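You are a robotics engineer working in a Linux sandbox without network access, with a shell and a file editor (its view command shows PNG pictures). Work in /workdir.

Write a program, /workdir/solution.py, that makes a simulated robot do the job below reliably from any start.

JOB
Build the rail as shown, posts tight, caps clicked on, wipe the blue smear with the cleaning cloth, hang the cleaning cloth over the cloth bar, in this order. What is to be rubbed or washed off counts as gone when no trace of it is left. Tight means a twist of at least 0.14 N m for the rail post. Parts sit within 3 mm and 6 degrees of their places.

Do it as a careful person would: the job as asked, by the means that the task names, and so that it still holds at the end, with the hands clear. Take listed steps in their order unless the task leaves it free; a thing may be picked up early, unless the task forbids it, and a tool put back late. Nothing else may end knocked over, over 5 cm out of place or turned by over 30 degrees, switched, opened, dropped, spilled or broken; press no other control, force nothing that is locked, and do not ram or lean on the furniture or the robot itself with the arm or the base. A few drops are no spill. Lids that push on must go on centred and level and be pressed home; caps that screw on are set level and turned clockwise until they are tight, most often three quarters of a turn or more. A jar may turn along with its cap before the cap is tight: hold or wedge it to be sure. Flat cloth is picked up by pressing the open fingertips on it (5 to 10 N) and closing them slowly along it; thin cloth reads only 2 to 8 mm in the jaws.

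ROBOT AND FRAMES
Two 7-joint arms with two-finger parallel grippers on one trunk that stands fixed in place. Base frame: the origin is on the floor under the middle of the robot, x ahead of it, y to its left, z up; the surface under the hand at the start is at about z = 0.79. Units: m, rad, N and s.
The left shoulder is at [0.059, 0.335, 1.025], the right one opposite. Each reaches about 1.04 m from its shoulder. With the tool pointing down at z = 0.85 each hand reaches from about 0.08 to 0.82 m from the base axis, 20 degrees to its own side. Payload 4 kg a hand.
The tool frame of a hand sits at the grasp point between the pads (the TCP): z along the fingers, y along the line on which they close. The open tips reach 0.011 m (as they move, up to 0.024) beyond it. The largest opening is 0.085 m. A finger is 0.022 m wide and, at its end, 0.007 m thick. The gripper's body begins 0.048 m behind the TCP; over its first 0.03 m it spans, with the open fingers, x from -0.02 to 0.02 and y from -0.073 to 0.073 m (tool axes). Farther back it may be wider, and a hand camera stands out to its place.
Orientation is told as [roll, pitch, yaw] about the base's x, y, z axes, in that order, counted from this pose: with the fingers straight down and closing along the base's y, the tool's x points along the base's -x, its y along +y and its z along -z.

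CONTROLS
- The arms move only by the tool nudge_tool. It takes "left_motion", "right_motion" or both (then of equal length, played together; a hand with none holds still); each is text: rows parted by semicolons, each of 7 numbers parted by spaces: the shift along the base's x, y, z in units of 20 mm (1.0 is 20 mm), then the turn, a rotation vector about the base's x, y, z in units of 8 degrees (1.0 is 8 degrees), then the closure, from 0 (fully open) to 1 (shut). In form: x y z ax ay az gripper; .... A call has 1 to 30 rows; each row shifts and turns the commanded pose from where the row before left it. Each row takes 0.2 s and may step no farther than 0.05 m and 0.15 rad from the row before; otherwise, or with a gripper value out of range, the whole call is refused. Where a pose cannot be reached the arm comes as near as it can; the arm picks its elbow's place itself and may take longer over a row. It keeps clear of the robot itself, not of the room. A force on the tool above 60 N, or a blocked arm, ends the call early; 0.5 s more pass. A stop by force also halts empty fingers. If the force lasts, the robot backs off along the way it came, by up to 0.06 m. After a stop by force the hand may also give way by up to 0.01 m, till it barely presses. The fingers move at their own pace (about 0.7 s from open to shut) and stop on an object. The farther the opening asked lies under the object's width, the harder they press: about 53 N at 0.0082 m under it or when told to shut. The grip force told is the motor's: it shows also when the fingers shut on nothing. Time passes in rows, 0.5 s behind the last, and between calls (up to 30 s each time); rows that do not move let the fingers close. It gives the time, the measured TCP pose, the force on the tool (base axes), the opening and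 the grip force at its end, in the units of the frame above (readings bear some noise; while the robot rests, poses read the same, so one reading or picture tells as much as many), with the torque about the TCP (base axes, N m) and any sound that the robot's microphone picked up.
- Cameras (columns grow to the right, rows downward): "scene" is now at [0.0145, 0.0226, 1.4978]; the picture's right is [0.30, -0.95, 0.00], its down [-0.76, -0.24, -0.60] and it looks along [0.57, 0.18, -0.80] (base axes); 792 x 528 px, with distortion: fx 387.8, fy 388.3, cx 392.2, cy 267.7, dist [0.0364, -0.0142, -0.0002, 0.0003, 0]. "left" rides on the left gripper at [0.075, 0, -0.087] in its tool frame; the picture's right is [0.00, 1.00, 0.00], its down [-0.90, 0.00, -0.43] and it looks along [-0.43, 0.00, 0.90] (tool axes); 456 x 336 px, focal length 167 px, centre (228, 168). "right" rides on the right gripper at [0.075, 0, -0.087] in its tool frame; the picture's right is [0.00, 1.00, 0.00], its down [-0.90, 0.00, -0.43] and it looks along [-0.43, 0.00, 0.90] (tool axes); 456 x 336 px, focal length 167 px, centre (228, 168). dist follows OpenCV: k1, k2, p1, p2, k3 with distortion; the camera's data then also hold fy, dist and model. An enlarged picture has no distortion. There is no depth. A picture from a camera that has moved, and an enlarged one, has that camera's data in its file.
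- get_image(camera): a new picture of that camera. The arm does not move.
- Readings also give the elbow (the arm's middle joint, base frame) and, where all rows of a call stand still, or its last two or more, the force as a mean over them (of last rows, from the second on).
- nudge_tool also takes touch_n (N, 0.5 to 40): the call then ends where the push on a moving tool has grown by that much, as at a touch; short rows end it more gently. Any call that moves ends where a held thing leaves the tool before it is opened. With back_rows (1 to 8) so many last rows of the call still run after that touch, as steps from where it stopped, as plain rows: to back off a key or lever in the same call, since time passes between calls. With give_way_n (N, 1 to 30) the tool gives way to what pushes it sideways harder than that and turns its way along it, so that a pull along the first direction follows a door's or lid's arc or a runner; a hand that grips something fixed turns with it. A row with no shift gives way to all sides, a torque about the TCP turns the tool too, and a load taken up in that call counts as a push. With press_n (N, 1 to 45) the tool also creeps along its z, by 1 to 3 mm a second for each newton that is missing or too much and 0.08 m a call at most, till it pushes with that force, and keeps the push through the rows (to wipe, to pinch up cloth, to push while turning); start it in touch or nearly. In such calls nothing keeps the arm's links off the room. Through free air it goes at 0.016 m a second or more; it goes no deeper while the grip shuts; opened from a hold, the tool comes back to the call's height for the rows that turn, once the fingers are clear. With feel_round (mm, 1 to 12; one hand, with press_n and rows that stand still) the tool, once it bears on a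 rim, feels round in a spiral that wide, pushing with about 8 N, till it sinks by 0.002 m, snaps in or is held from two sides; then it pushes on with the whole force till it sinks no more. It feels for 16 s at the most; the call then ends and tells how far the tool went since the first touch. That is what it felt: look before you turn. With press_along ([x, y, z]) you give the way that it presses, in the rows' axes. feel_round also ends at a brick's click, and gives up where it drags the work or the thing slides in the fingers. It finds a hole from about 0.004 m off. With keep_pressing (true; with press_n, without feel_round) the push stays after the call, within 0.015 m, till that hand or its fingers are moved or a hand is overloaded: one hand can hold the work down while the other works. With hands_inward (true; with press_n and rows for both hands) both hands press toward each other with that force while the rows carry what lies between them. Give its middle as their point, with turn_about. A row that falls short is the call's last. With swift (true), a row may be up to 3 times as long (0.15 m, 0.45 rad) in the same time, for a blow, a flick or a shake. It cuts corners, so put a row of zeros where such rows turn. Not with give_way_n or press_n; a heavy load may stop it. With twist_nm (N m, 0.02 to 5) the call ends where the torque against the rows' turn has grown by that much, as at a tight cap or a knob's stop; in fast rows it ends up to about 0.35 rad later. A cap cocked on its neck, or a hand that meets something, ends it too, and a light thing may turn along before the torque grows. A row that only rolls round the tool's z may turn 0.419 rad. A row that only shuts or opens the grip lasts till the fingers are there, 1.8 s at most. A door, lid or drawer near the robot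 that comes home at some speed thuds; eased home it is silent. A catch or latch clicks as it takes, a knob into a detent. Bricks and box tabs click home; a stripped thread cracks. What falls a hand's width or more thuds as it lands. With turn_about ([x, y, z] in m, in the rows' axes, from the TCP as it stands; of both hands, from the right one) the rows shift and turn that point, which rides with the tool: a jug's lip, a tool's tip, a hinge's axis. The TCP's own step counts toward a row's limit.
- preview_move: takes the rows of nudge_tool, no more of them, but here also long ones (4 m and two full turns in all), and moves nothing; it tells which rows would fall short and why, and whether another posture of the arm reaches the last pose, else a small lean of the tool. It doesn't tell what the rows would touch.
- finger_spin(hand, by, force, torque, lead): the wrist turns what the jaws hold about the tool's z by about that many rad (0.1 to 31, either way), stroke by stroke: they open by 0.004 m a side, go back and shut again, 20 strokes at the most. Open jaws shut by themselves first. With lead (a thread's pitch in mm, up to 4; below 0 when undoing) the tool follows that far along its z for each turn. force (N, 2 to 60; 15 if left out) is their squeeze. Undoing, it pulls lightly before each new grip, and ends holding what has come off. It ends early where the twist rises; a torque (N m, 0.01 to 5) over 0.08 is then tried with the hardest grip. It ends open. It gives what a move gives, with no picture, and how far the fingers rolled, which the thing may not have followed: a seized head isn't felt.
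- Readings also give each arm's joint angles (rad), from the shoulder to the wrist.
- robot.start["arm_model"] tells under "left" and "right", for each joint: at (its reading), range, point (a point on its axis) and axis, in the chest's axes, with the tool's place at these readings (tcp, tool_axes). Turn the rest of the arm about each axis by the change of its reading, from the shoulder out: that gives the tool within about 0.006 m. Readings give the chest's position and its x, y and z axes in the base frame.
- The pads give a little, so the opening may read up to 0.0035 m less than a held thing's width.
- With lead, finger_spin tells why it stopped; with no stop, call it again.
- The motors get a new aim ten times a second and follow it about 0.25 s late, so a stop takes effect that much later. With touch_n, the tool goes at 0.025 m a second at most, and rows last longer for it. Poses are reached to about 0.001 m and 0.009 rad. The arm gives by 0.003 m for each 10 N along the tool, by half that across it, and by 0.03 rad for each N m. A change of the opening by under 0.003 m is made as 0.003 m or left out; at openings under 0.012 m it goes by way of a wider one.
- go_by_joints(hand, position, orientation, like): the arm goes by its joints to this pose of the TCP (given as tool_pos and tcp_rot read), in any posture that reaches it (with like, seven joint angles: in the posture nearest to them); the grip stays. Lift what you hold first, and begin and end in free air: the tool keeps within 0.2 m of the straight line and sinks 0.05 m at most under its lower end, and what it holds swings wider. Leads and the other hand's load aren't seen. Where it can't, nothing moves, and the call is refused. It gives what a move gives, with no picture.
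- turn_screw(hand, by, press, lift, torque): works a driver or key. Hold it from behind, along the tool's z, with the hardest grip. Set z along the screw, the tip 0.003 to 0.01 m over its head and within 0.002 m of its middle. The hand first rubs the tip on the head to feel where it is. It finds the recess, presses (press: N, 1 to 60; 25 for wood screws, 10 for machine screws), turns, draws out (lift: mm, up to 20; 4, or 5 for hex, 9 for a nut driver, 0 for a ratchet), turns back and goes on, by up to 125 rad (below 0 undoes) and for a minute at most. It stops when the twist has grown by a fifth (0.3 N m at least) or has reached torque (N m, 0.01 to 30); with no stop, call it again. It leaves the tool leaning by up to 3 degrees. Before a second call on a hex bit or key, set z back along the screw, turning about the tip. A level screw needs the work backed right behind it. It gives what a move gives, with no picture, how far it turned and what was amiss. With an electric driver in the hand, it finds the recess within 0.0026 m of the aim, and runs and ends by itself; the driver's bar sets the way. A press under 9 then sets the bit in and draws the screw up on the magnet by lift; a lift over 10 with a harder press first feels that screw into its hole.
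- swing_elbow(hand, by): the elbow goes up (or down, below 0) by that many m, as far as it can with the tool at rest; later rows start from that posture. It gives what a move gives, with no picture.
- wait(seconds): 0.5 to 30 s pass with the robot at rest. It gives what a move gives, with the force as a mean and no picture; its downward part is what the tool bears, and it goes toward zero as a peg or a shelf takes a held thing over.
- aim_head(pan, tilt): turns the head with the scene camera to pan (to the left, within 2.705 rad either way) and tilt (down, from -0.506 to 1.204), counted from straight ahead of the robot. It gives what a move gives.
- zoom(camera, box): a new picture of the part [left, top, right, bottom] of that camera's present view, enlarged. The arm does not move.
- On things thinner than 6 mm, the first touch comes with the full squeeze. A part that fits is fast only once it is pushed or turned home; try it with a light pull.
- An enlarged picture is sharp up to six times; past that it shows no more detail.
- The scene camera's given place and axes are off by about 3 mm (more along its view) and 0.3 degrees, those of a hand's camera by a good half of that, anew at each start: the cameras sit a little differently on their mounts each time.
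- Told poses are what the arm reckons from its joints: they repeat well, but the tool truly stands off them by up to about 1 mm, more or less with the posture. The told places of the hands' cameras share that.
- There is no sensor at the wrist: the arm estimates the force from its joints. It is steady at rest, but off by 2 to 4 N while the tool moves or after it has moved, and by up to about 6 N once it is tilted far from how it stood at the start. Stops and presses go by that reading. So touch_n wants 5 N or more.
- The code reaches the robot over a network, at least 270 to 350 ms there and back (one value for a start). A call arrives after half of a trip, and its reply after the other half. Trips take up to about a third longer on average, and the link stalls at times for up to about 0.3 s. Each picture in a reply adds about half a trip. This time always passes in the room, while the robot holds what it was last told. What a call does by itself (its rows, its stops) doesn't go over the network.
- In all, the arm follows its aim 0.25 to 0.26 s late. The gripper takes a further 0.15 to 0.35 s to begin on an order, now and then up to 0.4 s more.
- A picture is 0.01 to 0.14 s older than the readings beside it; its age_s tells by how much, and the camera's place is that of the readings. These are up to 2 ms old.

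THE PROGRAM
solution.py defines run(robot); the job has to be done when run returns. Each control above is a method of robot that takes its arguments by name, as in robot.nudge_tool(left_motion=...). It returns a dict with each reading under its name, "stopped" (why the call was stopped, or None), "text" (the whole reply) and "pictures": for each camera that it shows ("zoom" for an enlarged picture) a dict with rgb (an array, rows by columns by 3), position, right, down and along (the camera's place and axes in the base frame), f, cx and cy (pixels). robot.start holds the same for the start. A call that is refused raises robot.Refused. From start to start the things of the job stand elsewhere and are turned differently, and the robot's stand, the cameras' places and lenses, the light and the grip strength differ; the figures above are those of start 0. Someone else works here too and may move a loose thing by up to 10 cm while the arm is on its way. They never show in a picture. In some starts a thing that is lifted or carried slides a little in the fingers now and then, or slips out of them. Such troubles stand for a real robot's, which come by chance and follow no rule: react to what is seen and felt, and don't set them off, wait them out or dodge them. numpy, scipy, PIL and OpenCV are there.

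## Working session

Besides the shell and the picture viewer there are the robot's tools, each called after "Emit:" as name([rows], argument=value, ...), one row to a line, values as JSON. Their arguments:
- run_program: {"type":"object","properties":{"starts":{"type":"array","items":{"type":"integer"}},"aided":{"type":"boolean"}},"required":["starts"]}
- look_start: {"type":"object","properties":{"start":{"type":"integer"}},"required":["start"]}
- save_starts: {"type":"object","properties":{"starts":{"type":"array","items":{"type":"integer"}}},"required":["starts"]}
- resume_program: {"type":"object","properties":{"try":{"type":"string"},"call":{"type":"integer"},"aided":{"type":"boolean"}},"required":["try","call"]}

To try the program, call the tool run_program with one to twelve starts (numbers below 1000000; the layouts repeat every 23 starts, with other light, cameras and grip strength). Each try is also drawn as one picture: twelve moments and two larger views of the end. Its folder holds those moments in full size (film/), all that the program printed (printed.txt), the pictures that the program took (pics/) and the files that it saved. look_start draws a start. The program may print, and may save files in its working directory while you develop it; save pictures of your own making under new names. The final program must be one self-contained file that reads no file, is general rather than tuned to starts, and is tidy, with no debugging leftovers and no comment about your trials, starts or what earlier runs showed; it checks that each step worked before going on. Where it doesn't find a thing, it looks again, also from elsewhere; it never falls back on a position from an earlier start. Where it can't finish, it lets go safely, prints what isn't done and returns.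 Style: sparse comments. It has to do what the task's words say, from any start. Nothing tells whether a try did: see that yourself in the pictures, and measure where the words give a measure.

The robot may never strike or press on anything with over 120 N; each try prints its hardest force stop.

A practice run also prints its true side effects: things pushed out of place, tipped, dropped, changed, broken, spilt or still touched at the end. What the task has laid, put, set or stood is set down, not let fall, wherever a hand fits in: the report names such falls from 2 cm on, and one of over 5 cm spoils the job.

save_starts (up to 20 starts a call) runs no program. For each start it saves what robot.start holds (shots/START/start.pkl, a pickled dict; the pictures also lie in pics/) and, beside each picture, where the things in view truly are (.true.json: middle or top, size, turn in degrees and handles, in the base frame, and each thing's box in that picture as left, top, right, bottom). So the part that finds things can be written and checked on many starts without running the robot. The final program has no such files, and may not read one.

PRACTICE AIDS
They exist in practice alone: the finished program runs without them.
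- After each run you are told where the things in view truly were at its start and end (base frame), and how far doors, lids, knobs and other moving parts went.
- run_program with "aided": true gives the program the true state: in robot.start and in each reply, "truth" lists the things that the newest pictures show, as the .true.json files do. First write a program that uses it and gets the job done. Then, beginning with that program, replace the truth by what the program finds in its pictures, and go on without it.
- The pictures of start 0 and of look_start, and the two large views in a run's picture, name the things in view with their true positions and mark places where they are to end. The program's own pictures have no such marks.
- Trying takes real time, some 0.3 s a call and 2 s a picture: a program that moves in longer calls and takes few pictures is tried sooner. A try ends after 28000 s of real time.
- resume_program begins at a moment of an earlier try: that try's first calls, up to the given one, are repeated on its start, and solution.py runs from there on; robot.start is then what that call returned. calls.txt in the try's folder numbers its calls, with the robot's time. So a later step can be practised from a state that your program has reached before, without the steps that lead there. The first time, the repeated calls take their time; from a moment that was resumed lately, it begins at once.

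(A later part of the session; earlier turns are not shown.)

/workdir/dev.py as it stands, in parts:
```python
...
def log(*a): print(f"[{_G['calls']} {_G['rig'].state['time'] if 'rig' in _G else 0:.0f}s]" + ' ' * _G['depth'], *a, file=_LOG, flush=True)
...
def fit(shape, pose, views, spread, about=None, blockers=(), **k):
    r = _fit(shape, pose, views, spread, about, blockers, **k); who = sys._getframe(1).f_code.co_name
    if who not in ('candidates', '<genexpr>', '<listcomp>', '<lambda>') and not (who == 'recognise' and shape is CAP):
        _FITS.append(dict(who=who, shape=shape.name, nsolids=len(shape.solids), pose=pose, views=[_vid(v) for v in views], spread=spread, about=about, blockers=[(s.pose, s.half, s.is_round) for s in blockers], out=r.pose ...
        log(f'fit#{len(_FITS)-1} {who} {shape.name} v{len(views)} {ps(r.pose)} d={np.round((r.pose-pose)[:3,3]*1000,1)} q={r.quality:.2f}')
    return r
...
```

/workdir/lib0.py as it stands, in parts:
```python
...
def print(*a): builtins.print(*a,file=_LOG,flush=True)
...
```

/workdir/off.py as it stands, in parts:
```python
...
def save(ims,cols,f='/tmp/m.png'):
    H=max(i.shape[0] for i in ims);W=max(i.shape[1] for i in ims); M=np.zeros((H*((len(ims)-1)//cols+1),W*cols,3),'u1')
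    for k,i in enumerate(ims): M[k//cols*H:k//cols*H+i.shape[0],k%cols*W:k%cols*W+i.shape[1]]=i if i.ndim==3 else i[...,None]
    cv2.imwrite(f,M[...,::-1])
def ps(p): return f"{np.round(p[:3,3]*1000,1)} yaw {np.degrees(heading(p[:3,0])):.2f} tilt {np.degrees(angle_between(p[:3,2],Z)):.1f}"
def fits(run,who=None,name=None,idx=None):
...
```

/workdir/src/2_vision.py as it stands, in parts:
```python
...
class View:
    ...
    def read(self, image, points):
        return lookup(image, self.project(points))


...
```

Emit:
run_program(starts=[11,18,6,7,12,14,15,16,21,22,10,13])

```text
start 11: the program ran to its end; ended at 1080 s after 502 calls; force stops 0; side effects: none; picture: runs/021_start11/film.png
truly, at the start (base frame, m): rail foot middle [0.41, -0.157, 0.804], turned -79.0 degrees; cloth bar middle [0.317, 0.315, 0.814], turned -91.0 degrees; drip tray middle [0.381, 0.314, 0.807], turned -91.0 degrees; rail post middle [0.444, 0.243, 0.899], turned -91.0 degrees; end cap middle [0.492, 0.417, 0.803], turned -1.0 degrees; rail post middle [0.444, 0.173, 0.899], turned -91.0 degrees; end cap middle [0.452, 0.07, 0.798], turned -132.0 degrees; cleaning cloth middle [0.764, -0.501, 0.808], its own corners [[0.797, -0.513, 0.801], [0.784, -0.537, 0.812], [0.721, -0.525, 0.81], [0.714, -0.511, 0.798]], 15% lying open; blue smear middle [0.655, -0.485, 0.794], turned -90.0 degrees; parts board middle [0.387, 0.314, 0.801], turned -91.0 degrees
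truly, at the end (base frame, m): rail foot middle [0.41, -0.157, 0.804], turned -79.0 degrees; cloth bar middle [0.41, -0.157, 0.99], turned 101.0 degrees; drip tray middle [0.41, -0.157, 0.807], turned 101.0 degrees; rail post middle [0.374, 0.026, 0.906], turned -123.0 degrees; end cap middle [0.374, 0.026, 1.005], turned -138.0 degrees; rail post middle [0.446, -0.339, 0.906], turned -91.0 degrees; end cap middle [0.446, -0.339, 1.005], turned 12.0 degrees; cleaning cloth middle [0.412, -0.17, 0.925], its own corners [[0.401, -0.141, 0.841], [0.4, -0.153, 0.84], [0.408, -0.22, 0.849], [0.437, -0.207, 0.841]], 6% lying open; blue smear middle [0.655, -0.485, 0.794], turned -90.0 degrees; parts board middle [0.387, 0.314, 0.801], turned -91.0 degrees; sponge middle [0.6, 0.435, 0.806]
truly, parts that move: right mirror door turns from 0 (shut) to 105 (open) degrees: 0 at the start, 0 to 0 on the way, 0 at the end; top drawer slides from 0 (shut) to 420 (open) mm: 0 at the start, 0 to 0 on the way, 0 at the end; flip plug turns from 0 (shut) to 90 (open) degrees: 90 at the start, 90 to 90 on the way, 90 at the end; right cupboard door turns from 0 (shut) to 100 (open) degrees: 0 at the start, 0 to 0 on the way, 0 at the end; middle drawer slides from 0 (shut) to 420 (open) mm: 0 at the start, 0 to 0 on the way, 0 at the end; left cupboard door turns from 0 (shut) to 100 (open) degrees: 0 at the start, 0 to 0 on the way, 0 at the end; tap lever turns from 0 (shut) to 24 (open) degrees: -0 at the start, -0 to -0 on the way, -0 at the end
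The rail is built, the smear is wiped off and the cloth hangs over the bar.

start 18: the program ran to its end; ended at 957 s after 503 calls; force stops 0; side effects: none; picture: runs/021_start18/film.png
truly, at the start (base frame, m): rail foot middle [0.454, -0.054, 0.804], turned 91.0 degrees; cloth bar middle [0.38, 0.41, 0.814], turned -90.0 degrees; drip tray middle [0.444, 0.41, 0.807], turned -90.0 degrees; rail post middle [0.508, 0.34, 0.899], turned -90.0 degrees; end cap middle [0.562, 0.526, 0.802], turned 78.0 degrees; rail post middle [0.508, 0.27, 0.899], turned -90.0 degrees; end cap middle [0.532, 0.382, 0.806], turned -124.0 degrees; cleaning cloth middle [0.814, -0.401, 0.808], its own corners [[0.847, -0.413, 0.801], [0.834, -0.437, 0.812], [0.771, -0.425, 0.81], [0.764, -0.412, 0.798]], 15% lying open; blue smear middle [0.705, -0.385, 0.794], turned -90.0 degrees; parts board middle [0.45, 0.41, 0.801], turned -90.0 degrees
truly, at the end (base frame, m): rail foot middle [0.454, -0.054, 0.804], turned 91.0 degrees; cloth bar middle [0.453, -0.055, 0.99], turned -89.0 degrees; drip tray middle [0.454, -0.055, 0.807], turned 91.0 degrees; rail post middle [0.45, 0.132, 0.906], turned -116.0 degrees; end cap middle [0.599, 0.581, 0.802], turned 54.0 degrees; rail post middle [0.457, -0.24, 0.906], turned -131.0 degrees; end cap middle [0.457, -0.24, 1.005], turned -123.0 degrees; cleaning cloth middle [0.814, -0.401, 0.808], its own corners [[0.847, -0.413, 0.801], [0.834, -0.437, 0.812], [0.771, -0.425, 0.81], [0.764, -0.412, 0.798]], 15% lying open; blue smear middle [0.705, -0.385, 0.794], turned -90.0 degrees; parts board middle [0.45, 0.41, 0.801], turned -90.0 degrees; right mirror door middle [0.917, -0.27, 1.499], turned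 to 0.0 degrees (shut 0.0, open 105.0)
truly, parts that move: right mirror door turns from 0 (shut) to 105 (open) degrees: 0 at the start, 0 to 0 on the way, 0 at the end; top drawer slides from 0 (shut) to 420 (open) mm: 0 at the start, 0 to 0 on the way, 0 at the end; middle drawer slides from 0 (shut) to 420 (open) mm: 0 at the start, 0 to 0 on the way, 0 at the end; flip plug turns from 0 (shut) to 90 (open) degrees: 90 at the start, 90 to 90 on the way, 90 at the end; right cupboard door turns from 0 (shut) to 100 (open) degrees: 0 at the start, 0 to 0 on the way, 0 at the end
Stopped: no hand can get a grip on the end cap. Not done: build the rail, wipe the blue smear, hang the cleaning cloth over the bar.

start 6: the program ran to its end; ended at 821 s after 438 calls; force stops 0; side effects: none; picture: runs/021_start6/film.png
truly, at the start (base frame, m): rail foot middle [0.436, -0.132, 0.804], turned 68.0 degrees; cloth bar middle [0.38, 0.36, 0.814], turned -90.0 degrees; drip tray middle [0.444, 0.36, 0.807], turned -90.0 degrees; rail post middle [0.508, 0.29, 0.899], turned -90.0 degrees; end cap middle [0.562, 0.406, 0.798], turned -122.0 degrees; rail post middle [0.508, 0.22, 0.899], turned -90.0 degrees; end cap middle [0.488, 0.146, 0.803], turned -7.0 degrees; cleaning cloth middle [0.814, -0.451, 0.808], its own corners [[0.847, -0.463, 0.801], [0.834, -0.487, 0.812], [0.771, -0.475, 0.81], [0.764, -0.462, 0.798]], 15% lying open; blue smear middle [0.705, -0.435, 0.794], turned -90.0 degrees; parts board middle [0.45, 0.36, 0.801], turned -90.0 degrees
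truly, at the end (base frame, m): rail foot middle [0.436, -0.132, 0.804], turned 68.0 degrees; cloth bar middle [0.436, -0.133, 0.99], turned -112.0 degrees; drip tray middle [0.436, -0.132, 0.807], turned -112.0 degrees; rail post middle [0.505, 0.04, 0.906], turned -125.0 degrees; end cap middle [0.562, 0.406, 0.798], turned -122.0 degrees; rail post middle [0.367, -0.305, 0.906], turned -140.0 degrees; end cap middle [0.488, 0.146, 0.803], turned -7.0 degrees; cleaning cloth middle [0.814, -0.451, 0.808], its own corners [[0.847, -0.463, 0.801], [0.834, -0.487, 0.812], [0.771, -0.475, 0.81], [0.764, -0.462, 0.798]], 15% lying open; blue smear middle [0.705, -0.435, 0.794], turned -90.0 degrees; parts board middle [0.45, 0.36, 0.801], turned -90.0 degrees; sponge middle [0.65, 0.485, 0.806]; right mirror door middle [0.917, -0.32, 1.499], turned to 0.0 degrees (shut 0.0, open 105.0)
truly, parts that move: right mirror door turns from 0 (shut) to 105 (open) degrees: 0 at the start, 0 to 0 on the way, 0 at the end; top drawer slides from 0 (shut) to 420 (open) mm: 0 at the start, 0 to 0 on the way, 0 at the end; middle drawer slides from 0 (shut) to 420 (open) mm: 0 at the start, 0 to 0 on the way, 0 at the end; right cupboard door turns from 0 (shut) to 100 (open) degrees: 0 at the start, 0 to 0 on the way, 0 at the end; flip plug turns from 0 (shut) to 90 (open) degrees: 90 at the start, 90 to 90 on the way, 90 at the end
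Stopped: no hand can get a grip on the end cap. Not done: build the rail, wipe the blue smear, hang the cleaning cloth over the bar.

start 7: the program ran to its end; ended at 889 s after 429 calls; force stops 0; side effects: none; picture: runs/021_start7/film.png
truly, at the start (base frame, m): rail foot middle [0.463, -0.01, 0.804], turned -102.0 degrees; cloth bar middle [0.38, 0.46, 0.814], turned -90.0 degrees; drip tray middle [0.444, 0.46, 0.807], turned -90.0 degrees; rail post middle [0.508, 0.39, 0.899], turned -90.0 degrees; end cap middle [0.339, 0.411, 0.798], turned 114.0 degrees; rail post middle [0.508, 0.32, 0.899], turned -90.0 degrees; end cap middle [0.481, 0.246, 0.803], turned -71.0 degrees; cleaning cloth middle [0.814, -0.351, 0.808], its own corners [[0.847, -0.363, 0.801], [0.834, -0.387, 0.812], [0.771, -0.375, 0.81], [0.764, -0.362, 0.798]], 15% lying open; blue smear middle [0.705, -0.335, 0.794], turned -90.0 degrees; parts board middle [0.45, 0.46, 0.801], turned -90.0 degrees
truly, at the end (base frame, m): rail foot middle [0.463, -0.01, 0.804], turned -102.0 degrees; cloth bar middle [0.463, -0.01, 0.99], turned -102.0 degrees; drip tray middle [0.463, -0.01, 0.807], turned 78.0 degrees; rail post middle [0.502, 0.172, 0.906], turned -115.0 degrees; end cap middle [0.424, -0.192, 1.005], turned -78.0 degrees; rail post middle [0.424, -0.192, 0.906], turned -160.0 degrees; end cap middle [0.502, 0.172, 1.005], turned -68.0 degrees; cleaning cloth middle [0.46, -0.02, 0.937], its own corners [[0.464, 0.013, 0.85], [0.468, -0.024, 0.988], [0.468, -0.03, 0.927], [0.478, -0.062, 0.85]], 7% lying open; blue smear middle [0.705, -0.335, 0.794], turned -90.0 degrees; parts board middle [0.45, 0.46, 0.801], turned -90.0 degrees
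truly, parts that move: top drawer slides from 0 (shut) to 420 (open) mm: 0 at the start, 0 to 0 on the way, 0 at the end; middle drawer slides from 0 (shut) to 420 (open) mm: 0 at the start, 0 to 0 on the way, 0 at the end; flip plug turns from 0 (shut) to 90 (open) degrees: 90 at the start, 90 to 90 on the way, 90 at the end; right cupboard door turns from 0 (shut) to 100 (open) degrees: 0 at the start, 0 to 0 on the way, 0 at the end; left cupboard door turns from 0 (shut) to 100 (open) degrees: 0 at the start, 0 to 0 on the way, 0 at the end; tap lever turns from 0 (shut) to 24 (open) degrees: -0 at the start, -0 to -0 on the way, -0 at the end; right mirror door turns from 0 (shut) to 105 (open) degrees: 0 at the start, 0 to 0 on the way, 0 at the end
The rail is built, the smear is wiped off and the cloth hangs over the bar.

start 12: the program ran to its end; ended at 933 s after 458 calls; force stops 0; side effects: none; picture: runs/021_start12/film.png
truly, at the start (base frame, m): rail foot middle [0.435, -0.057, 0.804], turned -94.0 degrees; cloth bar middle [0.324, 0.402, 0.814], turned -87.0 degrees; drip tray middle [0.388, 0.406, 0.807], turned -87.0 degrees; rail post middle [0.455, 0.339, 0.899], turned -87.0 degrees; end cap middle [0.47, 0.196, 0.803], turned -134.0 degrees; rail post middle [0.459, 0.27, 0.899], turned -87.0 degrees; end cap middle [0.499, 0.377, 0.803], turned -103.0 degrees; cleaning cloth middle [0.764, -0.401, 0.808], its own corners [[0.797, -0.413, 0.801], [0.784, -0.437, 0.812], [0.721, -0.425, 0.81], [0.714, -0.412, 0.798]], 15% lying open; blue smear middle [0.655, -0.385, 0.794], turned -90.0 degrees; parts board middle [0.394, 0.406, 0.801], turned -87.0 degrees
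truly, at the end (base frame, m): rail foot middle [0.435, -0.058, 0.804], turned -94.0 degrees; cloth bar middle [0.434, -0.058, 0.99], turned -94.0 degrees; drip tray middle [0.435, -0.058, 0.807], turned 86.0 degrees; rail post middle [0.447, 0.128, 0.906], turned -108.0 degrees; end cap middle [0.447, 0.128, 1.005], turned -180.0 degrees; rail post middle [0.422, -0.243, 0.906], turned -138.0 degrees; end cap middle [0.422, -0.243, 1.005], turned 114.0 degrees; cleaning cloth middle [0.433, -0.074, 0.925], its own corners [[0.431, -0.036, 0.842], [0.426, -0.057, 0.841], [0.417, -0.126, 0.853], [0.449, -0.111, 0.837]], 6% lying open; blue smear middle [0.655, -0.385, 0.794], turned -90.0 degrees; parts board middle [0.394, 0.406, 0.801], turned -87.0 degrees; sponge middle [0.6, 0.535, 0.806]
truly, parts that move: right mirror door turns from 0 (shut) to 105 (open) degrees: 0 at the start, 0 to 0 on the way, 0 at the end; top drawer slides from 0 (shut) to 420 (open) mm: 0 at the start, 0 to 0 on the way, 0 at the end; flip plug turns from 0 (shut) to 90 (open) degrees: 90 at the start, 90 to 90 on the way, 90 at the end; right cupboard door turns from 0 (shut) to 100 (open) degrees: 0 at the start, 0 to 0 on the way, 0 at the end; middle drawer slides from 0 (shut) to 420 (open) mm: 0 at the start, 0 to 0 on the way, 0 at the end; left cupboard door turns from 0 (shut) to 100 (open) degrees: 0 at the start, 0 to 0 on the way, 0 at the end; tap lever turns from 0 (shut) to 24 (open) degrees: -0 at the start, -0 to -0 on the way, -0 at the end
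The rail is built, the smear is wiped off and the cloth hangs over the bar.

start 14: the program ran to its end; ended at 916 s after 446 calls; force stops 0; side effects: none; picture: runs/021_start14/film.png
truly, at the start (base frame, m): rail foot middle [0.333, -0.128, 0.804], turned -102.0 degrees; cloth bar middle [0.269, 0.359, 0.814], turned -89.0 degrees; drip tray middle [0.333, 0.36, 0.807], turned -89.0 degrees; rail post middle [0.398, 0.292, 0.899], turned -89.0 degrees; end cap middle [0.445, 0.421, 0.798], turned -54.0 degrees; rail post middle [0.4, 0.222, 0.899], turned -89.0 degrees; end cap middle [0.371, 0.145, 0.803], turned 151.0 degrees; cleaning cloth middle [0.714, -0.451, 0.808], its own corners [[0.747, -0.463, 0.801], [0.734, -0.487, 0.812], [0.671, -0.475, 0.81], [0.664, -0.462, 0.798]], 15% lying open; blue smear middle [0.605, -0.435, 0.794], turned -90.0 degrees; parts board middle [0.339, 0.36, 0.801], turned -89.0 degrees
truly, at the end (base frame, m): rail foot middle [0.333, -0.129, 0.804], turned -102.0 degrees; cloth bar middle [0.332, -0.129, 0.99], turned -102.0 degrees; drip tray middle [0.333, -0.129, 0.807], turned 78.0 degrees; rail post middle [0.371, 0.053, 0.906], turned -115.0 degrees; end cap middle [0.371, 0.053, 1.005], turned -155.0 degrees; rail post middle [0.294, -0.31, 0.906], turned -146.0 degrees; end cap middle [0.294, -0.31, 1.005], turned -54.0 degrees; cleaning cloth middle [0.331, -0.134, 0.925], its own corners [[0.335, -0.096, 0.843], [0.327, -0.117, 0.839], [0.307, -0.18, 0.849], [0.34, -0.175, 0.84]], 6% lying open; blue smear middle [0.605, -0.435, 0.794], turned -90.0 degrees; parts board middle [0.339, 0.36, 0.801], turned -89.0 degrees; sponge middle [0.55, 0.485, 0.806]
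truly, parts that move: right mirror door turns from 0 (shut) to 105 (open) degrees: 0 at the start, 0 to 0 on the way, 0 at the end; top drawer slides from 0 (shut) to 420 (open) mm: 0 at the start, 0 to 0 on the way, 0 at the end; right cupboard door turns from 0 (shut) to 100 (open) degrees: 0 at the start, 0 to 0 on the way, 0 at the end; flip plug turns from 0 (shut) to 90 (open) degrees: 90 at the start, 90 to 90 on the way, 90 at the end; middle drawer slides from 0 (shut) to 420 (open) mm: 0 at the start, 0 to 0 on the way, 0 at the end; left cupboard door turns from 0 (shut) to 100 (open) degrees: 0 at the start, 0 to 0 on the way, 0 at the end; tap lever turns from 0 (shut) to 24 (open) degrees: -0 at the start, -0 to -0 on the way, -0 at the end; tap swivel turns from -45 (shut) to 45 (open) degrees: -0 at the start, -0 to -0 on the way, -0 at the end
The rail is built, the smear is wiped off and the cloth hangs over the bar.

start 15: the program ran to its end; ended at 411 s after 279 calls; force stops 0; side effects: none; picture: runs/021_start15/film.png
truly, at the start (base frame, m): rail foot middle [0.34, -0.017, 0.804], turned 67.0 degrees; cloth bar middle [0.275, 0.455, 0.814], turned -89.0 degrees; drip tray middle [0.339, 0.457, 0.807], turned -89.0 degrees; rail post middle [0.404, 0.388, 0.899], turned -89.0 degrees; end cap middle [0.42, 0.452, 0.806], turned -120.0 degrees; rail post middle [0.406, 0.318, 0.899], turned -89.0 degrees; end cap middle [0.452, 0.28, 0.803], turned 128.0 degrees; cleaning cloth middle [0.714, -0.351, 0.808], its own corners [[0.747, -0.363, 0.801], [0.734, -0.387, 0.812], [0.671, -0.375, 0.81], [0.664, -0.362, 0.798]], 15% lying open; blue smear middle [0.605, -0.335, 0.794], turned -90.0 degrees
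truly, at the end (base frame, m): rail foot middle [0.34, -0.017, 0.804], turned 67.0 degrees; cloth bar middle [0.275, 0.455, 0.814], turned -89.0 degrees; drip tray middle [0.339, 0.457, 0.807], turned -89.0 degrees; rail post middle [0.404, 0.388, 0.899], turned -89.0 degrees; end cap middle [0.42, 0.452, 0.806], turned -120.0 degrees; rail post middle [0.406, 0.318, 0.899], turned -89.0 degrees; end cap middle [0.452, 0.28, 0.803], turned 128.0 degrees; cleaning cloth middle [0.714, -0.351, 0.808], its own corners [[0.747, -0.363, 0.801], [0.734, -0.387, 0.812], [0.671, -0.375, 0.81], [0.664, -0.362, 0.798]], 15% lying open; blue smear middle [0.605, -0.335, 0.794], turned -90.0 degrees; right mirror door middle [0.817, -0.22, 1.499], turned to 0.0 degrees (shut 0.0, open 105.0); parts board middle [0.345, 0.457, 0.801], turned -89.0 degrees; sponge middle [0.55, 0.585, 0.806]
truly, parts that move: right mirror door turns from 0 (shut) to 105 (open) degrees: 0 at the start, 0 to 0 on the way, 0 at the end
Stopped: the cameras don't agree on the parts board. Not done: build the rail, wipe the blue smear, hang the cleaning cloth over the bar.

start 16: the program ran to its end; ended at 1044 s after 554 calls; force stops 0; side effects: none; picture: runs/021_start16/film.png
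truly, at the start (base frame, m): rail foot middle [0.499, -0.003, 0.804], turned -104.0 degrees; cloth bar middle [0.411, 0.456, 0.814], turned -89.0 degrees; drip tray middle [0.475, 0.457, 0.807], turned -89.0 degrees; rail post middle [0.54, 0.389, 0.899], turned -89.0 degrees; end cap middle [0.56, 0.246, 0.803], turned 57.0 degrees; rail post middle [0.542, 0.319, 0.899], turned -89.0 degrees; end cap middle [0.559, 0.598, 0.806], turned -141.0 degrees; cleaning cloth middle [0.864, -0.351, 0.808], its own corners [[0.897, -0.363, 0.801], [0.884, -0.387, 0.812], [0.821, -0.375, 0.81], [0.814, -0.361, 0.798]], 15% lying open; blue smear middle [0.755, -0.335, 0.794], turned -90.0 degrees; parts board middle [0.481, 0.457, 0.801], turned -89.0 degrees
truly, at the end (base frame, m): rail foot middle [0.499, -0.002, 0.804], turned -104.0 degrees; cloth bar middle [0.499, -0.003, 0.99], turned -104.0 degrees; drip tray middle [0.499, -0.002, 0.807], turned -104.0 degrees; rail post middle [0.543, 0.178, 0.906], turned -116.0 degrees; end cap middle [0.543, 0.178, 1.005], turned 58.0 degrees; rail post middle [0.455, -0.183, 0.906], turned -130.0 degrees; end cap middle [0.455, -0.183, 1.005], turned 130.0 degrees; cleaning cloth middle [0.498, -0.007, 0.924], its own corners [[0.502, 0.029, 0.842], [0.496, 0.014, 0.839], [0.474, -0.049, 0.848], [0.505, -0.049, 0.842]], 6% lying open; blue smear middle [0.755, -0.335, 0.794], turned -90.0 degrees; parts board middle [0.481, 0.458, 0.801], turned -89.0 degrees
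truly, parts that move: top drawer slides from 0 (shut) to 420 (open) mm: 0 at the start, 0 to 0 on the way, 0 at the end; middle drawer slides from 0 (shut) to 420 (open) mm: 0 at the start, 0 to 0 on the way, 0 at the end; flip plug turns from 0 (shut) to 90 (open) degrees: 90 at the start, 90 to 90 on the way, 90 at the end; right cupboard door turns from 0 (shut) to 100 (open) degrees: 0 at the start, 0 to 0 on the way, 0 at the end; left cupboard door turns from 0 (shut) to 100 (open) degrees: 0 at the start, 0 to 0 on the way, 0 at the end; tap lever turns from 0 (shut) to 24 (open) degrees: -0 at the start, -0 to -0 on the way, -0 at the end
The rail is built, the smear is wiped off and the cloth hangs over the bar.

start 21: the program ran to its end; ended at 900 s after 435 calls; force stops 0; side effects: none; picture: runs/021_start21/film.png
truly, at the start (base frame, m): rail foot middle [0.406, -0.039, 0.804], turned -80.0 degrees; cloth bar middle [0.329, 0.41, 0.814], turned -89.0 degrees; drip tray middle [0.393, 0.412, 0.807], turned -89.0 degrees; rail post middle [0.459, 0.343, 0.899], turned -89.0 degrees; end cap middle [0.482, 0.465, 0.806], turned -6.0 degrees; rail post middle [0.46, 0.273, 0.899], turned -89.0 degrees; end cap middle [0.506, 0.304, 0.803], turned 155.0 degrees; cleaning cloth middle [0.764, -0.401, 0.808], its own corners [[0.797, -0.413, 0.801], [0.784, -0.437, 0.812], [0.721, -0.425, 0.81], [0.714, -0.412, 0.798]], 15% lying open; blue smear middle [0.655, -0.385, 0.794], turned -90.0 degrees
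truly, at the end (base frame, m): rail foot middle [0.406, -0.039, 0.804], turned -81.0 degrees; cloth bar middle [0.407, -0.039, 0.99], turned -81.0 degrees; drip tray middle [0.407, -0.039, 0.807], turned 100.0 degrees; rail post middle [0.376, 0.144, 0.906], turned -123.0 degrees; end cap middle [0.437, -0.223, 1.005], turned -147.0 degrees; rail post middle [0.437, -0.223, 0.906], turned -107.0 degrees; end cap middle [0.376, 0.144, 1.005], turned -165.0 degrees; cleaning cloth middle [0.407, -0.042, 0.924], its own corners [[0.397, -0.009, 0.838], [0.395, -0.024, 0.843], [0.401, -0.094, 0.853], [0.431, -0.078, 0.837]], 6% lying open; blue smear middle [0.655, -0.385, 0.794], turned -90.0 degrees; parts board middle [0.399, 0.412, 0.801], turned -89.0 degrees; sponge middle [0.6, 0.535, 0.806]
truly, parts that move: right mirror door turns from 0 (shut) to 105 (open) degrees: 0 at the start, 0 to 0 on the way, 0 at the end; top drawer slides from 0 (shut) to 420 (open) mm: 0 at the start, 0 to 0 on the way, 0 at the end; flip plug turns from 0 (shut) to 90 (open) degrees: 90 at the start, 90 to 90 on the way, 90 at the end; right cupboard door turns from 0 (shut) to 100 (open) degrees: 0 at the start, 0 to 0 on the way, 0 at the end; middle drawer slides from 0 (shut) to 420 (open) mm: 0 at the start, 0 to 0 on the way, 0 at the end; shower door slides from 0 (shut) to 680 (open) mm: 465 at the start, 465 to 465 on the way, 465 at the end; tap lever turns from 0 (shut) to 24 (open) degrees: -0 at the start, -0 to -0 on the way, -0 at the end
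The rail is built, the smear is wiped off and the cloth hangs over the bar.

start 22: the program ran to its end; ended at 887 s after 428 calls; force stops 0; side effects: none; picture: runs/021_start22/film.png
truly, at the start (base frame, m): rail foot middle [0.502, -0.013, 0.804], turned -91.0 degrees; cloth bar middle [0.421, 0.455, 0.814], turned -88.0 degrees; drip tray middle [0.485, 0.457, 0.807], turned -88.0 degrees; rail post middle [0.551, 0.389, 0.899], turned -88.0 degrees; end cap middle [0.554, 0.534, 0.806], turned -103.0 degrees; rail post middle [0.554, 0.319, 0.899], turned -88.0 degrees; end cap middle [0.583, 0.246, 0.803], turned -24.0 degrees; cleaning cloth middle [0.864, -0.351, 0.808], its own corners [[0.897, -0.363, 0.801], [0.884, -0.387, 0.812], [0.821, -0.375, 0.81], [0.814, -0.362, 0.798]], 15% lying open; blue smear middle [0.755, -0.335, 0.794], turned -90.0 degrees
truly, at the end (base frame, m): rail foot middle [0.501, -0.013, 0.804], turned -91.0 degrees; cloth bar middle [0.501, -0.013, 0.99], turned -91.0 degrees; drip tray middle [0.501, -0.013, 0.807], turned 89.0 degrees; rail post middle [0.504, 0.173, 0.906], turned -104.0 degrees; end cap middle [0.499, -0.199, 1.005], turned 136.0 degrees; rail post middle [0.499, -0.199, 0.906], turned -149.0 degrees; end cap middle [0.504, 0.173, 1.005], turned -15.0 degrees; cleaning cloth middle [0.501, -0.024, 0.925], its own corners [[0.496, 0.017, 0.842], [0.492, -0.011, 0.84], [0.486, -0.077, 0.854], [0.517, -0.058, 0.838]], 6% lying open; blue smear middle [0.755, -0.335, 0.794], turned -90.0 degrees; parts board middle [0.491, 0.457, 0.801], turned -88.0 degrees
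truly, parts that move: top drawer slides from 0 (shut) to 420 (open) mm: 0 at the start, 0 to 0 on the way, 0 at the end; middle drawer slides from 0 (shut) to 420 (open) mm: 0 at the start, 0 to 0 on the way, 0 at the end; flip plug turns from 0 (shut) to 90 (open) degrees: 90 at the start, 90 to 90 on the way, 90 at the end; right cupboard door turns from 0 (shut) to 100 (open) degrees: 0 at the start, 0 to 0 on the way, 0 at the end; left cupboard door turns from 0 (shut) to 100 (open) degrees: 0 at the start, 0 to 0 on the way, 0 at the end; tap lever turns from 0 (shut) to 24 (open) degrees: -0 at the start, -0 to -0 on the way, -0 at the end; right mirror door turns from 0 (shut) to 105 (open) degrees: 0 at the start, 0 to 0 on the way, 0 at the end
The rail is built, the smear is wiped off and the cloth hangs over the bar.

start 10: the program ran to its end; ended at 831 s after 459 calls; force stops 0; side effects: none; picture: runs/021_start10/film.png
truly, at the start (base frame, m): rail foot middle [0.434, -0.122, 0.804], turned 89.0 degrees; cloth bar middle [0.369, 0.356, 0.814], turned -89.0 degrees; drip tray middle [0.433, 0.358, 0.807], turned -89.0 degrees; rail post middle [0.499, 0.289, 0.899], turned -89.0 degrees; end cap middle [0.548, 0.397, 0.798], turned 17.0 degrees; rail post middle [0.5, 0.219, 0.899], turned -89.0 degrees; end cap middle [0.544, 0.504, 0.798], turned -70.0 degrees; cleaning cloth middle [0.814, -0.451, 0.808], its own corners [[0.847, -0.463, 0.801], [0.834, -0.487, 0.812], [0.771, -0.475, 0.81], [0.764, -0.462, 0.798]], 15% lying open; blue smear middle [0.705, -0.435, 0.794], turned -90.0 degrees; parts board middle [0.439, 0.358, 0.801], turned -89.0 degrees
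truly, at the end (base frame, m): rail foot middle [0.434, -0.123, 0.804], turned 89.0 degrees; cloth bar middle [0.434, -0.122, 0.99], turned -91.0 degrees; drip tray middle [0.434, -0.123, 0.807], turned 89.0 degrees; rail post middle [0.438, 0.063, 0.906], turned -120.0 degrees; end cap middle [0.548, 0.397, 0.798], turned 17.0 degrees; rail post middle [0.43, -0.308, 0.906], turned -104.0 degrees; end cap middle [0.544, 0.504, 0.798], turned -70.0 degrees; cleaning cloth middle [0.814, -0.451, 0.808], its own corners [[0.847, -0.463, 0.801], [0.834, -0.487, 0.812], [0.771, -0.475, 0.81], [0.764, -0.462, 0.798]], 15% lying open; blue smear middle [0.705, -0.435, 0.794], turned -90.0 degrees; parts board middle [0.439, 0.358, 0.801], turned -89.0 degrees; sponge middle [0.65, 0.485, 0.806]; right mirror door middle [0.917, -0.32, 1.499], turned to 0.0 degrees (shut 0.0, open 105.0)
truly, parts that move: right mirror door turns from 0 (shut) to 105 (open) degrees: 0 at the start, 0 to 0 on the way, 0 at the end; top drawer slides from 0 (shut) to 420 (open) mm: 0 at the start, 0 to 0 on the way, 0 at the end; middle drawer slides from 0 (shut) to 420 (open) mm: 0 at the start, 0 to 0 on the way, 0 at the end; right cupboard door turns from 0 (shut) to 100 (open) degrees: 0 at the start, 0 to 0 on the way, 0 at the end; flip plug turns from 0 (shut) to 90 (open) degrees: 90 at the start, 90 to 90 on the way, 90 at the end
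Stopped: no hand can get a grip on the end cap. Not done: build the rail, wipe the blue smear, hang the cleaning cloth over the bar.

start 13: the program ran to its end; ended at 901 s after 451 calls; force stops 0; side effects: none; picture: runs/021_start13/film.png
truly, at the start (base frame, m): rail foot middle [0.386, -0.073, 0.804], turned -105.0 degrees; cloth bar middle [0.333, 0.411, 0.814], turned -91.0 degrees; drip tray middle [0.397, 0.41, 0.807], turned -91.0 degrees; rail post middle [0.46, 0.339, 0.899], turned -91.0 degrees; end cap middle [0.49, 0.222, 0.806], turned -10.0 degrees; rail post middle [0.459, 0.269, 0.899], turned -91.0 degrees; end cap middle [0.391, 0.247, 0.806], turned -80.0 degrees; cleaning cloth middle [0.764, -0.401, 0.808], its own corners [[0.797, -0.413, 0.801], [0.784, -0.437, 0.812], [0.721, -0.425, 0.81], [0.714, -0.412, 0.798]], 15% lying open; blue smear middle [0.655, -0.385, 0.794], turned -90.0 degrees; parts board middle [0.403, 0.41, 0.801], turned -91.0 degrees
truly, at the end (base frame, m): rail foot middle [0.386, -0.073, 0.804], turned -105.0 degrees; cloth bar middle [0.386, -0.073, 0.99], turned 75.0 degrees; drip tray middle [0.386, -0.073, 0.807], turned 75.0 degrees; rail post middle [0.433, 0.107, 0.906], turned -118.0 degrees; end cap middle [0.433, 0.107, 1.005], turned -24.0 degrees; rail post middle [0.339, -0.253, 0.906], turned -147.0 degrees; end cap middle [0.339, -0.253, 1.005], turned -64.0 degrees; cleaning cloth middle [0.385, -0.08, 0.925], its own corners [[0.39, -0.043, 0.84], [0.382, -0.063, 0.842], [0.359, -0.127, 0.855], [0.393, -0.118, 0.836]], 6% lying open; blue smear middle [0.655, -0.385, 0.794], turned -90.0 degrees; parts board middle [0.403, 0.41, 0.801], turned -91.0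 degrees; sponge middle [0.6, 0.535, 0.806]
truly, parts that move: top drawer slides from 0 (shut) to 420 (open) mm: 0 at the start, 0 to 0 on the way, 0 at the end; middle drawer slides from 0 (shut) to 420 (open) mm: 0 at the start, 0 to 0 on the way, 0 at the end; right cupboard door turns from 0 (shut) to 100 (open) degrees: 0 at the start, 0 to 0 on the way, 0 at the end; flip plug turns from 0 (shut) to 90 (open) degrees: 90 at the start, 90 to 90 on the way, 90 at the end; left cupboard door turns from 0 (shut) to 100 (open) degrees: 0 at the start, 0 to 0 on the way, 0 at the end; tap lever turns from 0 (shut) to 24 (open) degrees: -0 at the start, -0 to -0 on the way, -0 at the end
The rail is built, the smear is wiped off and the cloth hangs over the bar.
```

```bash
cd /workdir; cat > sb <<'E'
#!/bin/bash
for d in runs/$1_start*; do echo "== $d"; grep "SETBACK\|thud\|CRASH" $d/log.txt | sed 's/; the commanded.*//' | awk '{c=$1; $1="";$2=""; if($0==p){n++} else {if(p!="")print pc p (n>1?" x" n:""); p=$0; pc=c; n=1}} END{if(p!="")print pc p (n>1?" x" n:"")}' | sed 's/SETBACK //' | cut -c1-110 | head -${2:-12}; done
E
chmod +x sb; ./sb 021; grep -h "survey parts" runs/021_start*/log.txt | cut -c1-140; for s in 6 10 18; do grep "recognise end cap\|candidates end cap" -A1 runs/021_start$s/log.txt | grep "recognise\|-> \[" | head -9 | cut -c1-200; echo; done
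```

```text
== runs/021_start10
[152  the rail is not where it was
[315  no hand can get a grip on the end cap x25
== runs/021_start11
[311  the right hand did not get where it was sent
[311  the end cap can't be set down as it is held x5
== runs/021_start12
== runs/021_start13
[255  stopped in row 6 (left hand): the held thing left the tool
[371  the jaws did not close on the end cap
== runs/021_start14
== runs/021_start15
[60  the cameras don't agree on the parts board x6
== runs/021_start16
[60  the cameras don't agree on the parts board x2
== runs/021_start18
[341  the end cap is not where it was
[367  no hand can get a grip on the end cap x24
== runs/021_start21
== runs/021_start22
== runs/021_start6
[294  no hand can get a grip on the end cap x25
== runs/021_start7
[60 93s]  fit#6 survey parts board v2 (439.0 357.8 790.0 yaw -88.6 tilt 0.0) d=[ 3.4 -2.8 -0. ] q=0.63
[60 98s]  fit#6 survey parts board v2 (387.4 314.9 790.0 yaw -90.6 tilt 0.0) d=[ 0.3 -5.3  0. ] q=0.58
[60 98s]  fit#6 survey parts board v2 (393.8 406.6 790.0 yaw -86.6 tilt 0.0) d=[10.  -1.8 -0. ] q=0.63
[60 97s]  fit#6 survey parts board v2 (402.9 410.6 790.0 yaw -90.9 tilt 0.0) d=[0.  2.7 0. ] q=0.66
[60 97s]  fit#6 survey parts board v2 (338.2 359.5 790.0 yaw -88.7 tilt 0.0) d=[-2.  -2.2  0. ] q=0.56
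[60 96s]  fit#6 survey parts board v2 (381.5 -59.4 790.0 yaw -90.0 tilt 0.0) d=[-8.8 -0.2 -0. ] q=0.14
[114 174s]  fit#13 survey parts board v2 (381.7 -46.7 790.0 yaw -90.1 tilt 0.0) d=[-7.7 13.2 -0. ] q=0.23
[167 250s]  fit#20 survey parts board v2 (381.4 -55.7 790.0 yaw -90.0 tilt 0.0) d=[-6.9  3.3 -0. ] q=0.12
[222 330s]  fit#27 survey parts board v2 (381.6 -58.8 790.0 yaw -90.0 tilt 0.0) d=[-8.5  1.9 -0. ] q=0.12
[275 406s]  fit#34 survey parts board v2 (381.4 -55.3 790.0 yaw -90.1 tilt 0.0) d=[-8.1  4.8 -0. ] q=0.12
[60 97s]  fit#6 survey parts board v2 (539.7 -53.2 790.0 yaw -89.0 tilt 0.0) d=[ 3.7 -0.2 -0. ] q=0.13
[114 175s]  fit#13 survey parts board v2 (535.8 -50.4 790.0 yaw -89.1 tilt 0.0) d=[ 2.6  1.1 -0. ] q=0.13
[167 247s]  fit#20 survey parts board v2 (480.3 457.6 790.0 yaw -88.5 tilt 0.0) d=[-0.4 -1.5 -0. ] q=0.56
[60 92s]  fit#6 survey parts board v2 (448.8 409.1 790.0 yaw -90.1 tilt 0.0) d=[ 5.7 -1.7  0. ] q=0.67
[60 97s]  fit#6 survey parts board v2 (399.8 412.1 790.0 yaw -89.1 tilt 0.0) d=[1.  6.8 0. ] q=0.63
[60 98s]  fit#6 survey parts board v2 (490.1 457.9 790.0 yaw -87.8 tilt 0.0) d=[-0.1  4.1  0. ] q=0.57
[60 92s]  fit#6 survey parts board v2 (449.8 360.6 790.0 yaw -89.9 tilt 0.0) d=[-3.9 -4.7  0. ] q=0.60
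[60 98s]  fit#6 survey parts board v2 (451.1 459.6 790.0 yaw -90.2 tilt 0.0) d=[-1.3  4.1 -0. ] q=0.61
[68 92s]  -> [(561.3 405.9 801.0 yaw -0.0 tilt 1.2) (487.7 147.1 803.1 yaw 0.3 tilt 8.3) (677.9 -90.7 802.8 yaw 0.0 tilt 1.1) (498.4 734.5 803.1 yaw 0.0 tilt 1.1) (368.8 473.5 801.9 yaw -0.0 tilt 0.6)
[68 92s]  -> [(487.7 147.1 803.1 yaw 0.3 tilt 8.3) (677.9 -90.7 802.8 yaw 0.0 tilt 1.1) (498.4 734.5 803.1 yaw 0.0 tilt 1.1) (368.8 473.5 801.9 yaw -0.0 tilt 0.6)] cpu 0.7
[294 617s]   fit#51 recognise end cap v3 (562.0 406.6 798.8 yaw 0.0 tilt 0.9) q=0.69
[301 627s]   fit#52 recognise end cap v3 (562.2 406.4 798.1 yaw -0.0 tilt 0.5) q=0.75
[308 636s]   fit#53 recognise end cap v3 (561.9 406.4 798.7 yaw -0.0 tilt 0.4) q=0.75
[315 646s]   fit#54 recognise end cap v3 (562.1 406.3 798.5 yaw -0.0 tilt 0.4) q=0.76
[322 656s]   fit#55 recognise end cap v3 (562.1 406.4 798.5 yaw 0.0 tilt 0.1) q=0.79
[328 664s]   fit#56 recognise end cap v3 (562.1 406.7 798.3 yaw 0.7 tilt 0.1) q=0.76
[334 672s]   fit#57 recognise end cap v3 (562.1 406.5 798.4 yaw 0.6 tilt 0.1) q=0.77

[68 93s]  -> [(547.4 396.6 801.6 yaw 0.0 tilt 1.9) (542.6 502.4 802.3 yaw -0.0 tilt 2.3) (677.7 -89.1 802.6 yaw 0.0 tilt 1.2) (513.5 737.8 802.4 yaw -0.0 tilt 0.9)] cpu 0.6
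[68 93s]  -> [(542.6 502.4 802.3 yaw -0.0 tilt 2.3) (677.7 -89.1 802.6 yaw 0.0 tilt 1.2) (513.5 737.8 802.4 yaw -0.0 tilt 0.9)] cpu 0.6
[315 635s]   fit#55 recognise end cap v3 (548.3 397.4 798.5 yaw -0.0 tilt 0.8) q=0.65
[322 645s]   fit#56 recognise end cap v3 (548.6 397.5 798.1 yaw -1.5 tilt 1.2) q=0.66
[329 654s]   fit#57 recognise end cap v3 (548.4 397.3 798.1 yaw 0.0 tilt 0.7) q=0.66
[336 663s]   fit#58 recognise end cap v3 (548.3 397.5 798.1 yaw -0.0 tilt 0.7) q=0.65
[343 672s]   fit#59 recognise end cap v3 (548.4 397.2 798.6 yaw -0.0 tilt 0.7) q=0.65
[349 680s]   fit#60 recognise end cap v3 (548.4 397.2 798.5 yaw 0.0 tilt 0.8) q=0.64
[355 689s]   fit#61 recognise end cap v3 (548.7 397.4 798.2 yaw 0.0 tilt 1.0) q=0.64

[68 92s]  -> [(532.2 381.7 804.1 yaw -0.1 tilt 3.8) (557.5 523.0 804.3 yaw -0.0 tilt 2.3) (676.0 -49.3 803.0 yaw 0.0 tilt 0.9) (560.5 -315.8 804.2 yaw -0.0 tilt 0.4)] cpu 0.7
[68 92s]  -> [(557.5 523.0 804.3 yaw -0.0 tilt 2.3) (676.0 -49.3 803.0 yaw 0.0 tilt 0.9) (560.5 -315.8 804.2 yaw -0.0 tilt 0.4)] cpu 0.7
[294 627s]   fit#51 recognise end cap v3 (531.3 381.0 806.7 yaw 0.3 tilt 0.4) q=0.85
[339 706s]   fit#63 recognise end cap v3 (561.1 525.2 802.7 yaw 76.9 tilt 89.3) q=0.78
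[348 721s]   fit#65 recognise end cap v3 (556.5 526.4 801.1 yaw -2.3 tilt 86.8) q=0.15
[353 725s]   -> [(677.6 -49.5 802.6 yaw 0.0 tilt 0.3) (597.1 571.6 805.3 yaw -0.1 tilt 3.7) (373.5 701.8 804.4 yaw -0.0 tilt 1.3)] cpu 0.6
[360 741s]   fit#67 recognise end cap v3 (679.0 -50.0 804.3 yaw 4.4 tilt 25.3) q=0.22
[367 756s]   fit#68 recognise end cap v3 (598.5 579.4 802.8 yaw 42.2 tilt 85.4) q=0.76
[374 767s]   fit#69 recognise end cap v3 (598.4 579.4 803.0 yaw 43.5 tilt 86.3) q=0.75
```

```bash
cd /workdir; for s in 15 16; do grep "find_flat" runs/021_start$s/log.txt | head -6 | cut -c1-140; done; cat > /tmp/a.py <<'E'
exec(open('/workdir/off.py').read())
ims=[]
for f in fits('021_start15',idx=[3,4,5]):
    r=fit(f['S'],f['pose'],f['views'],f['spread'],None,f['blockers']); print(ps(r.pose),r[1:])
for s in (6,10,18):
    f=list(fits(f'021_start{s}',who=['candidates']))[-1]
    print(s,ps(f['basin']))
    ims+=[f['views'][1].rgb]
f=next(fits('021_start18',idx=[68])); ims+=[f['views'][0].rgb]
save(ims,2)
E
python3 /tmp/a.py
```

```text
[13 26s]  fit#0 find_flat rail foot v2 (333.6 449.2 807.4 yaw -88.1 tilt 0.4) d=[-12.9  -1.2  17.4] q=0.39
[15 26s]  fit#1 find_flat rail foot v2 (341.3 -20.1 796.0 yaw -112.5 tilt 0.1) d=[-1.2  3.4  6. ] q=0.69
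[17 26s]  fit#2 find_flat rail foot v2 (391.4 456.1 788.1 yaw -88.3 tilt 0.3) d=[ 0.9  3.6 -1.9] q=0.41
[19 26s]  fit#3 find_flat parts board v2 (343.7 453.6 795.8 yaw -88.2 tilt 0.1) d=[-3.1 -3.1  5.8] q=0.63
[21 26s]  fit#4 find_flat parts board v2 (390.3 -59.2 786.1 yaw -89.7 tilt 0.0) d=[-4.4 -1.9 -3.9] q=0.64
[23 26s]  fit#5 find_flat parts board v2 (381.1 455.2 795.0 yaw -88.2 tilt 0.1) d=[ 6.4 -3.6  5. ] q=0.43
[13 26s]  fit#0 find_flat rail foot v2 (498.5 -1.2 790.5 yaw -103.8 tilt 0.1) d=[-0.   0.3  0.5] q=0.66
[15 26s]  fit#1 find_flat rail foot v2 (479.4 470.0 768.6 yaw -88.8 tilt 0.3) d=[  8.9  17.5 -21.4] q=0.33
[17 26s]  fit#2 find_flat rail foot v2 (515.8 70.8 790.9 yaw -103.8 tilt 0.1) d=[-0.6  0.3  0.9] q=0.38
[19 26s]  fit#3 find_flat parts board v2 (480.7 458.9 791.4 yaw -88.8 tilt 0.1) d=[-0.  -1.8  1.4] q=0.61
[21 26s]  fit#4 find_flat parts board v2 (458.7 456.8 793.6 yaw -90.1 tilt 0.2) d=[ 2.  -1.9  3.6] q=0.33
[23 26s]  fit#5 find_flat parts board v2 (536.0 -52.9 783.9 yaw -90.2 tilt 0.1) d=[-4.7 -1.7 -6.1] q=0.57
[343.7 453.6 795.8] yaw -88.22 tilt 0.1 (0.6276225561529801, 0.64668208360672, 364.36285400390625)
[390.3 -59.2 786.1] yaw -89.71 tilt 0.0 (0.644319438816509, 0.6794677376747131, 301.2973937988281)
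[381.1 455.2 795. ] yaw -88.19 tilt 0.1 (0.42898237082472884, 0.5102541446685791, 234.22311401367188)
6 [ 810.7 -191.3  790. ] yaw 0.08 tilt 0.0
10 [ 812.7 -191.3  790. ] yaw 0.08 tilt 0.0
18 [ 810.7 -141.3  790. ] yaw 0.08 tilt 0.0
```

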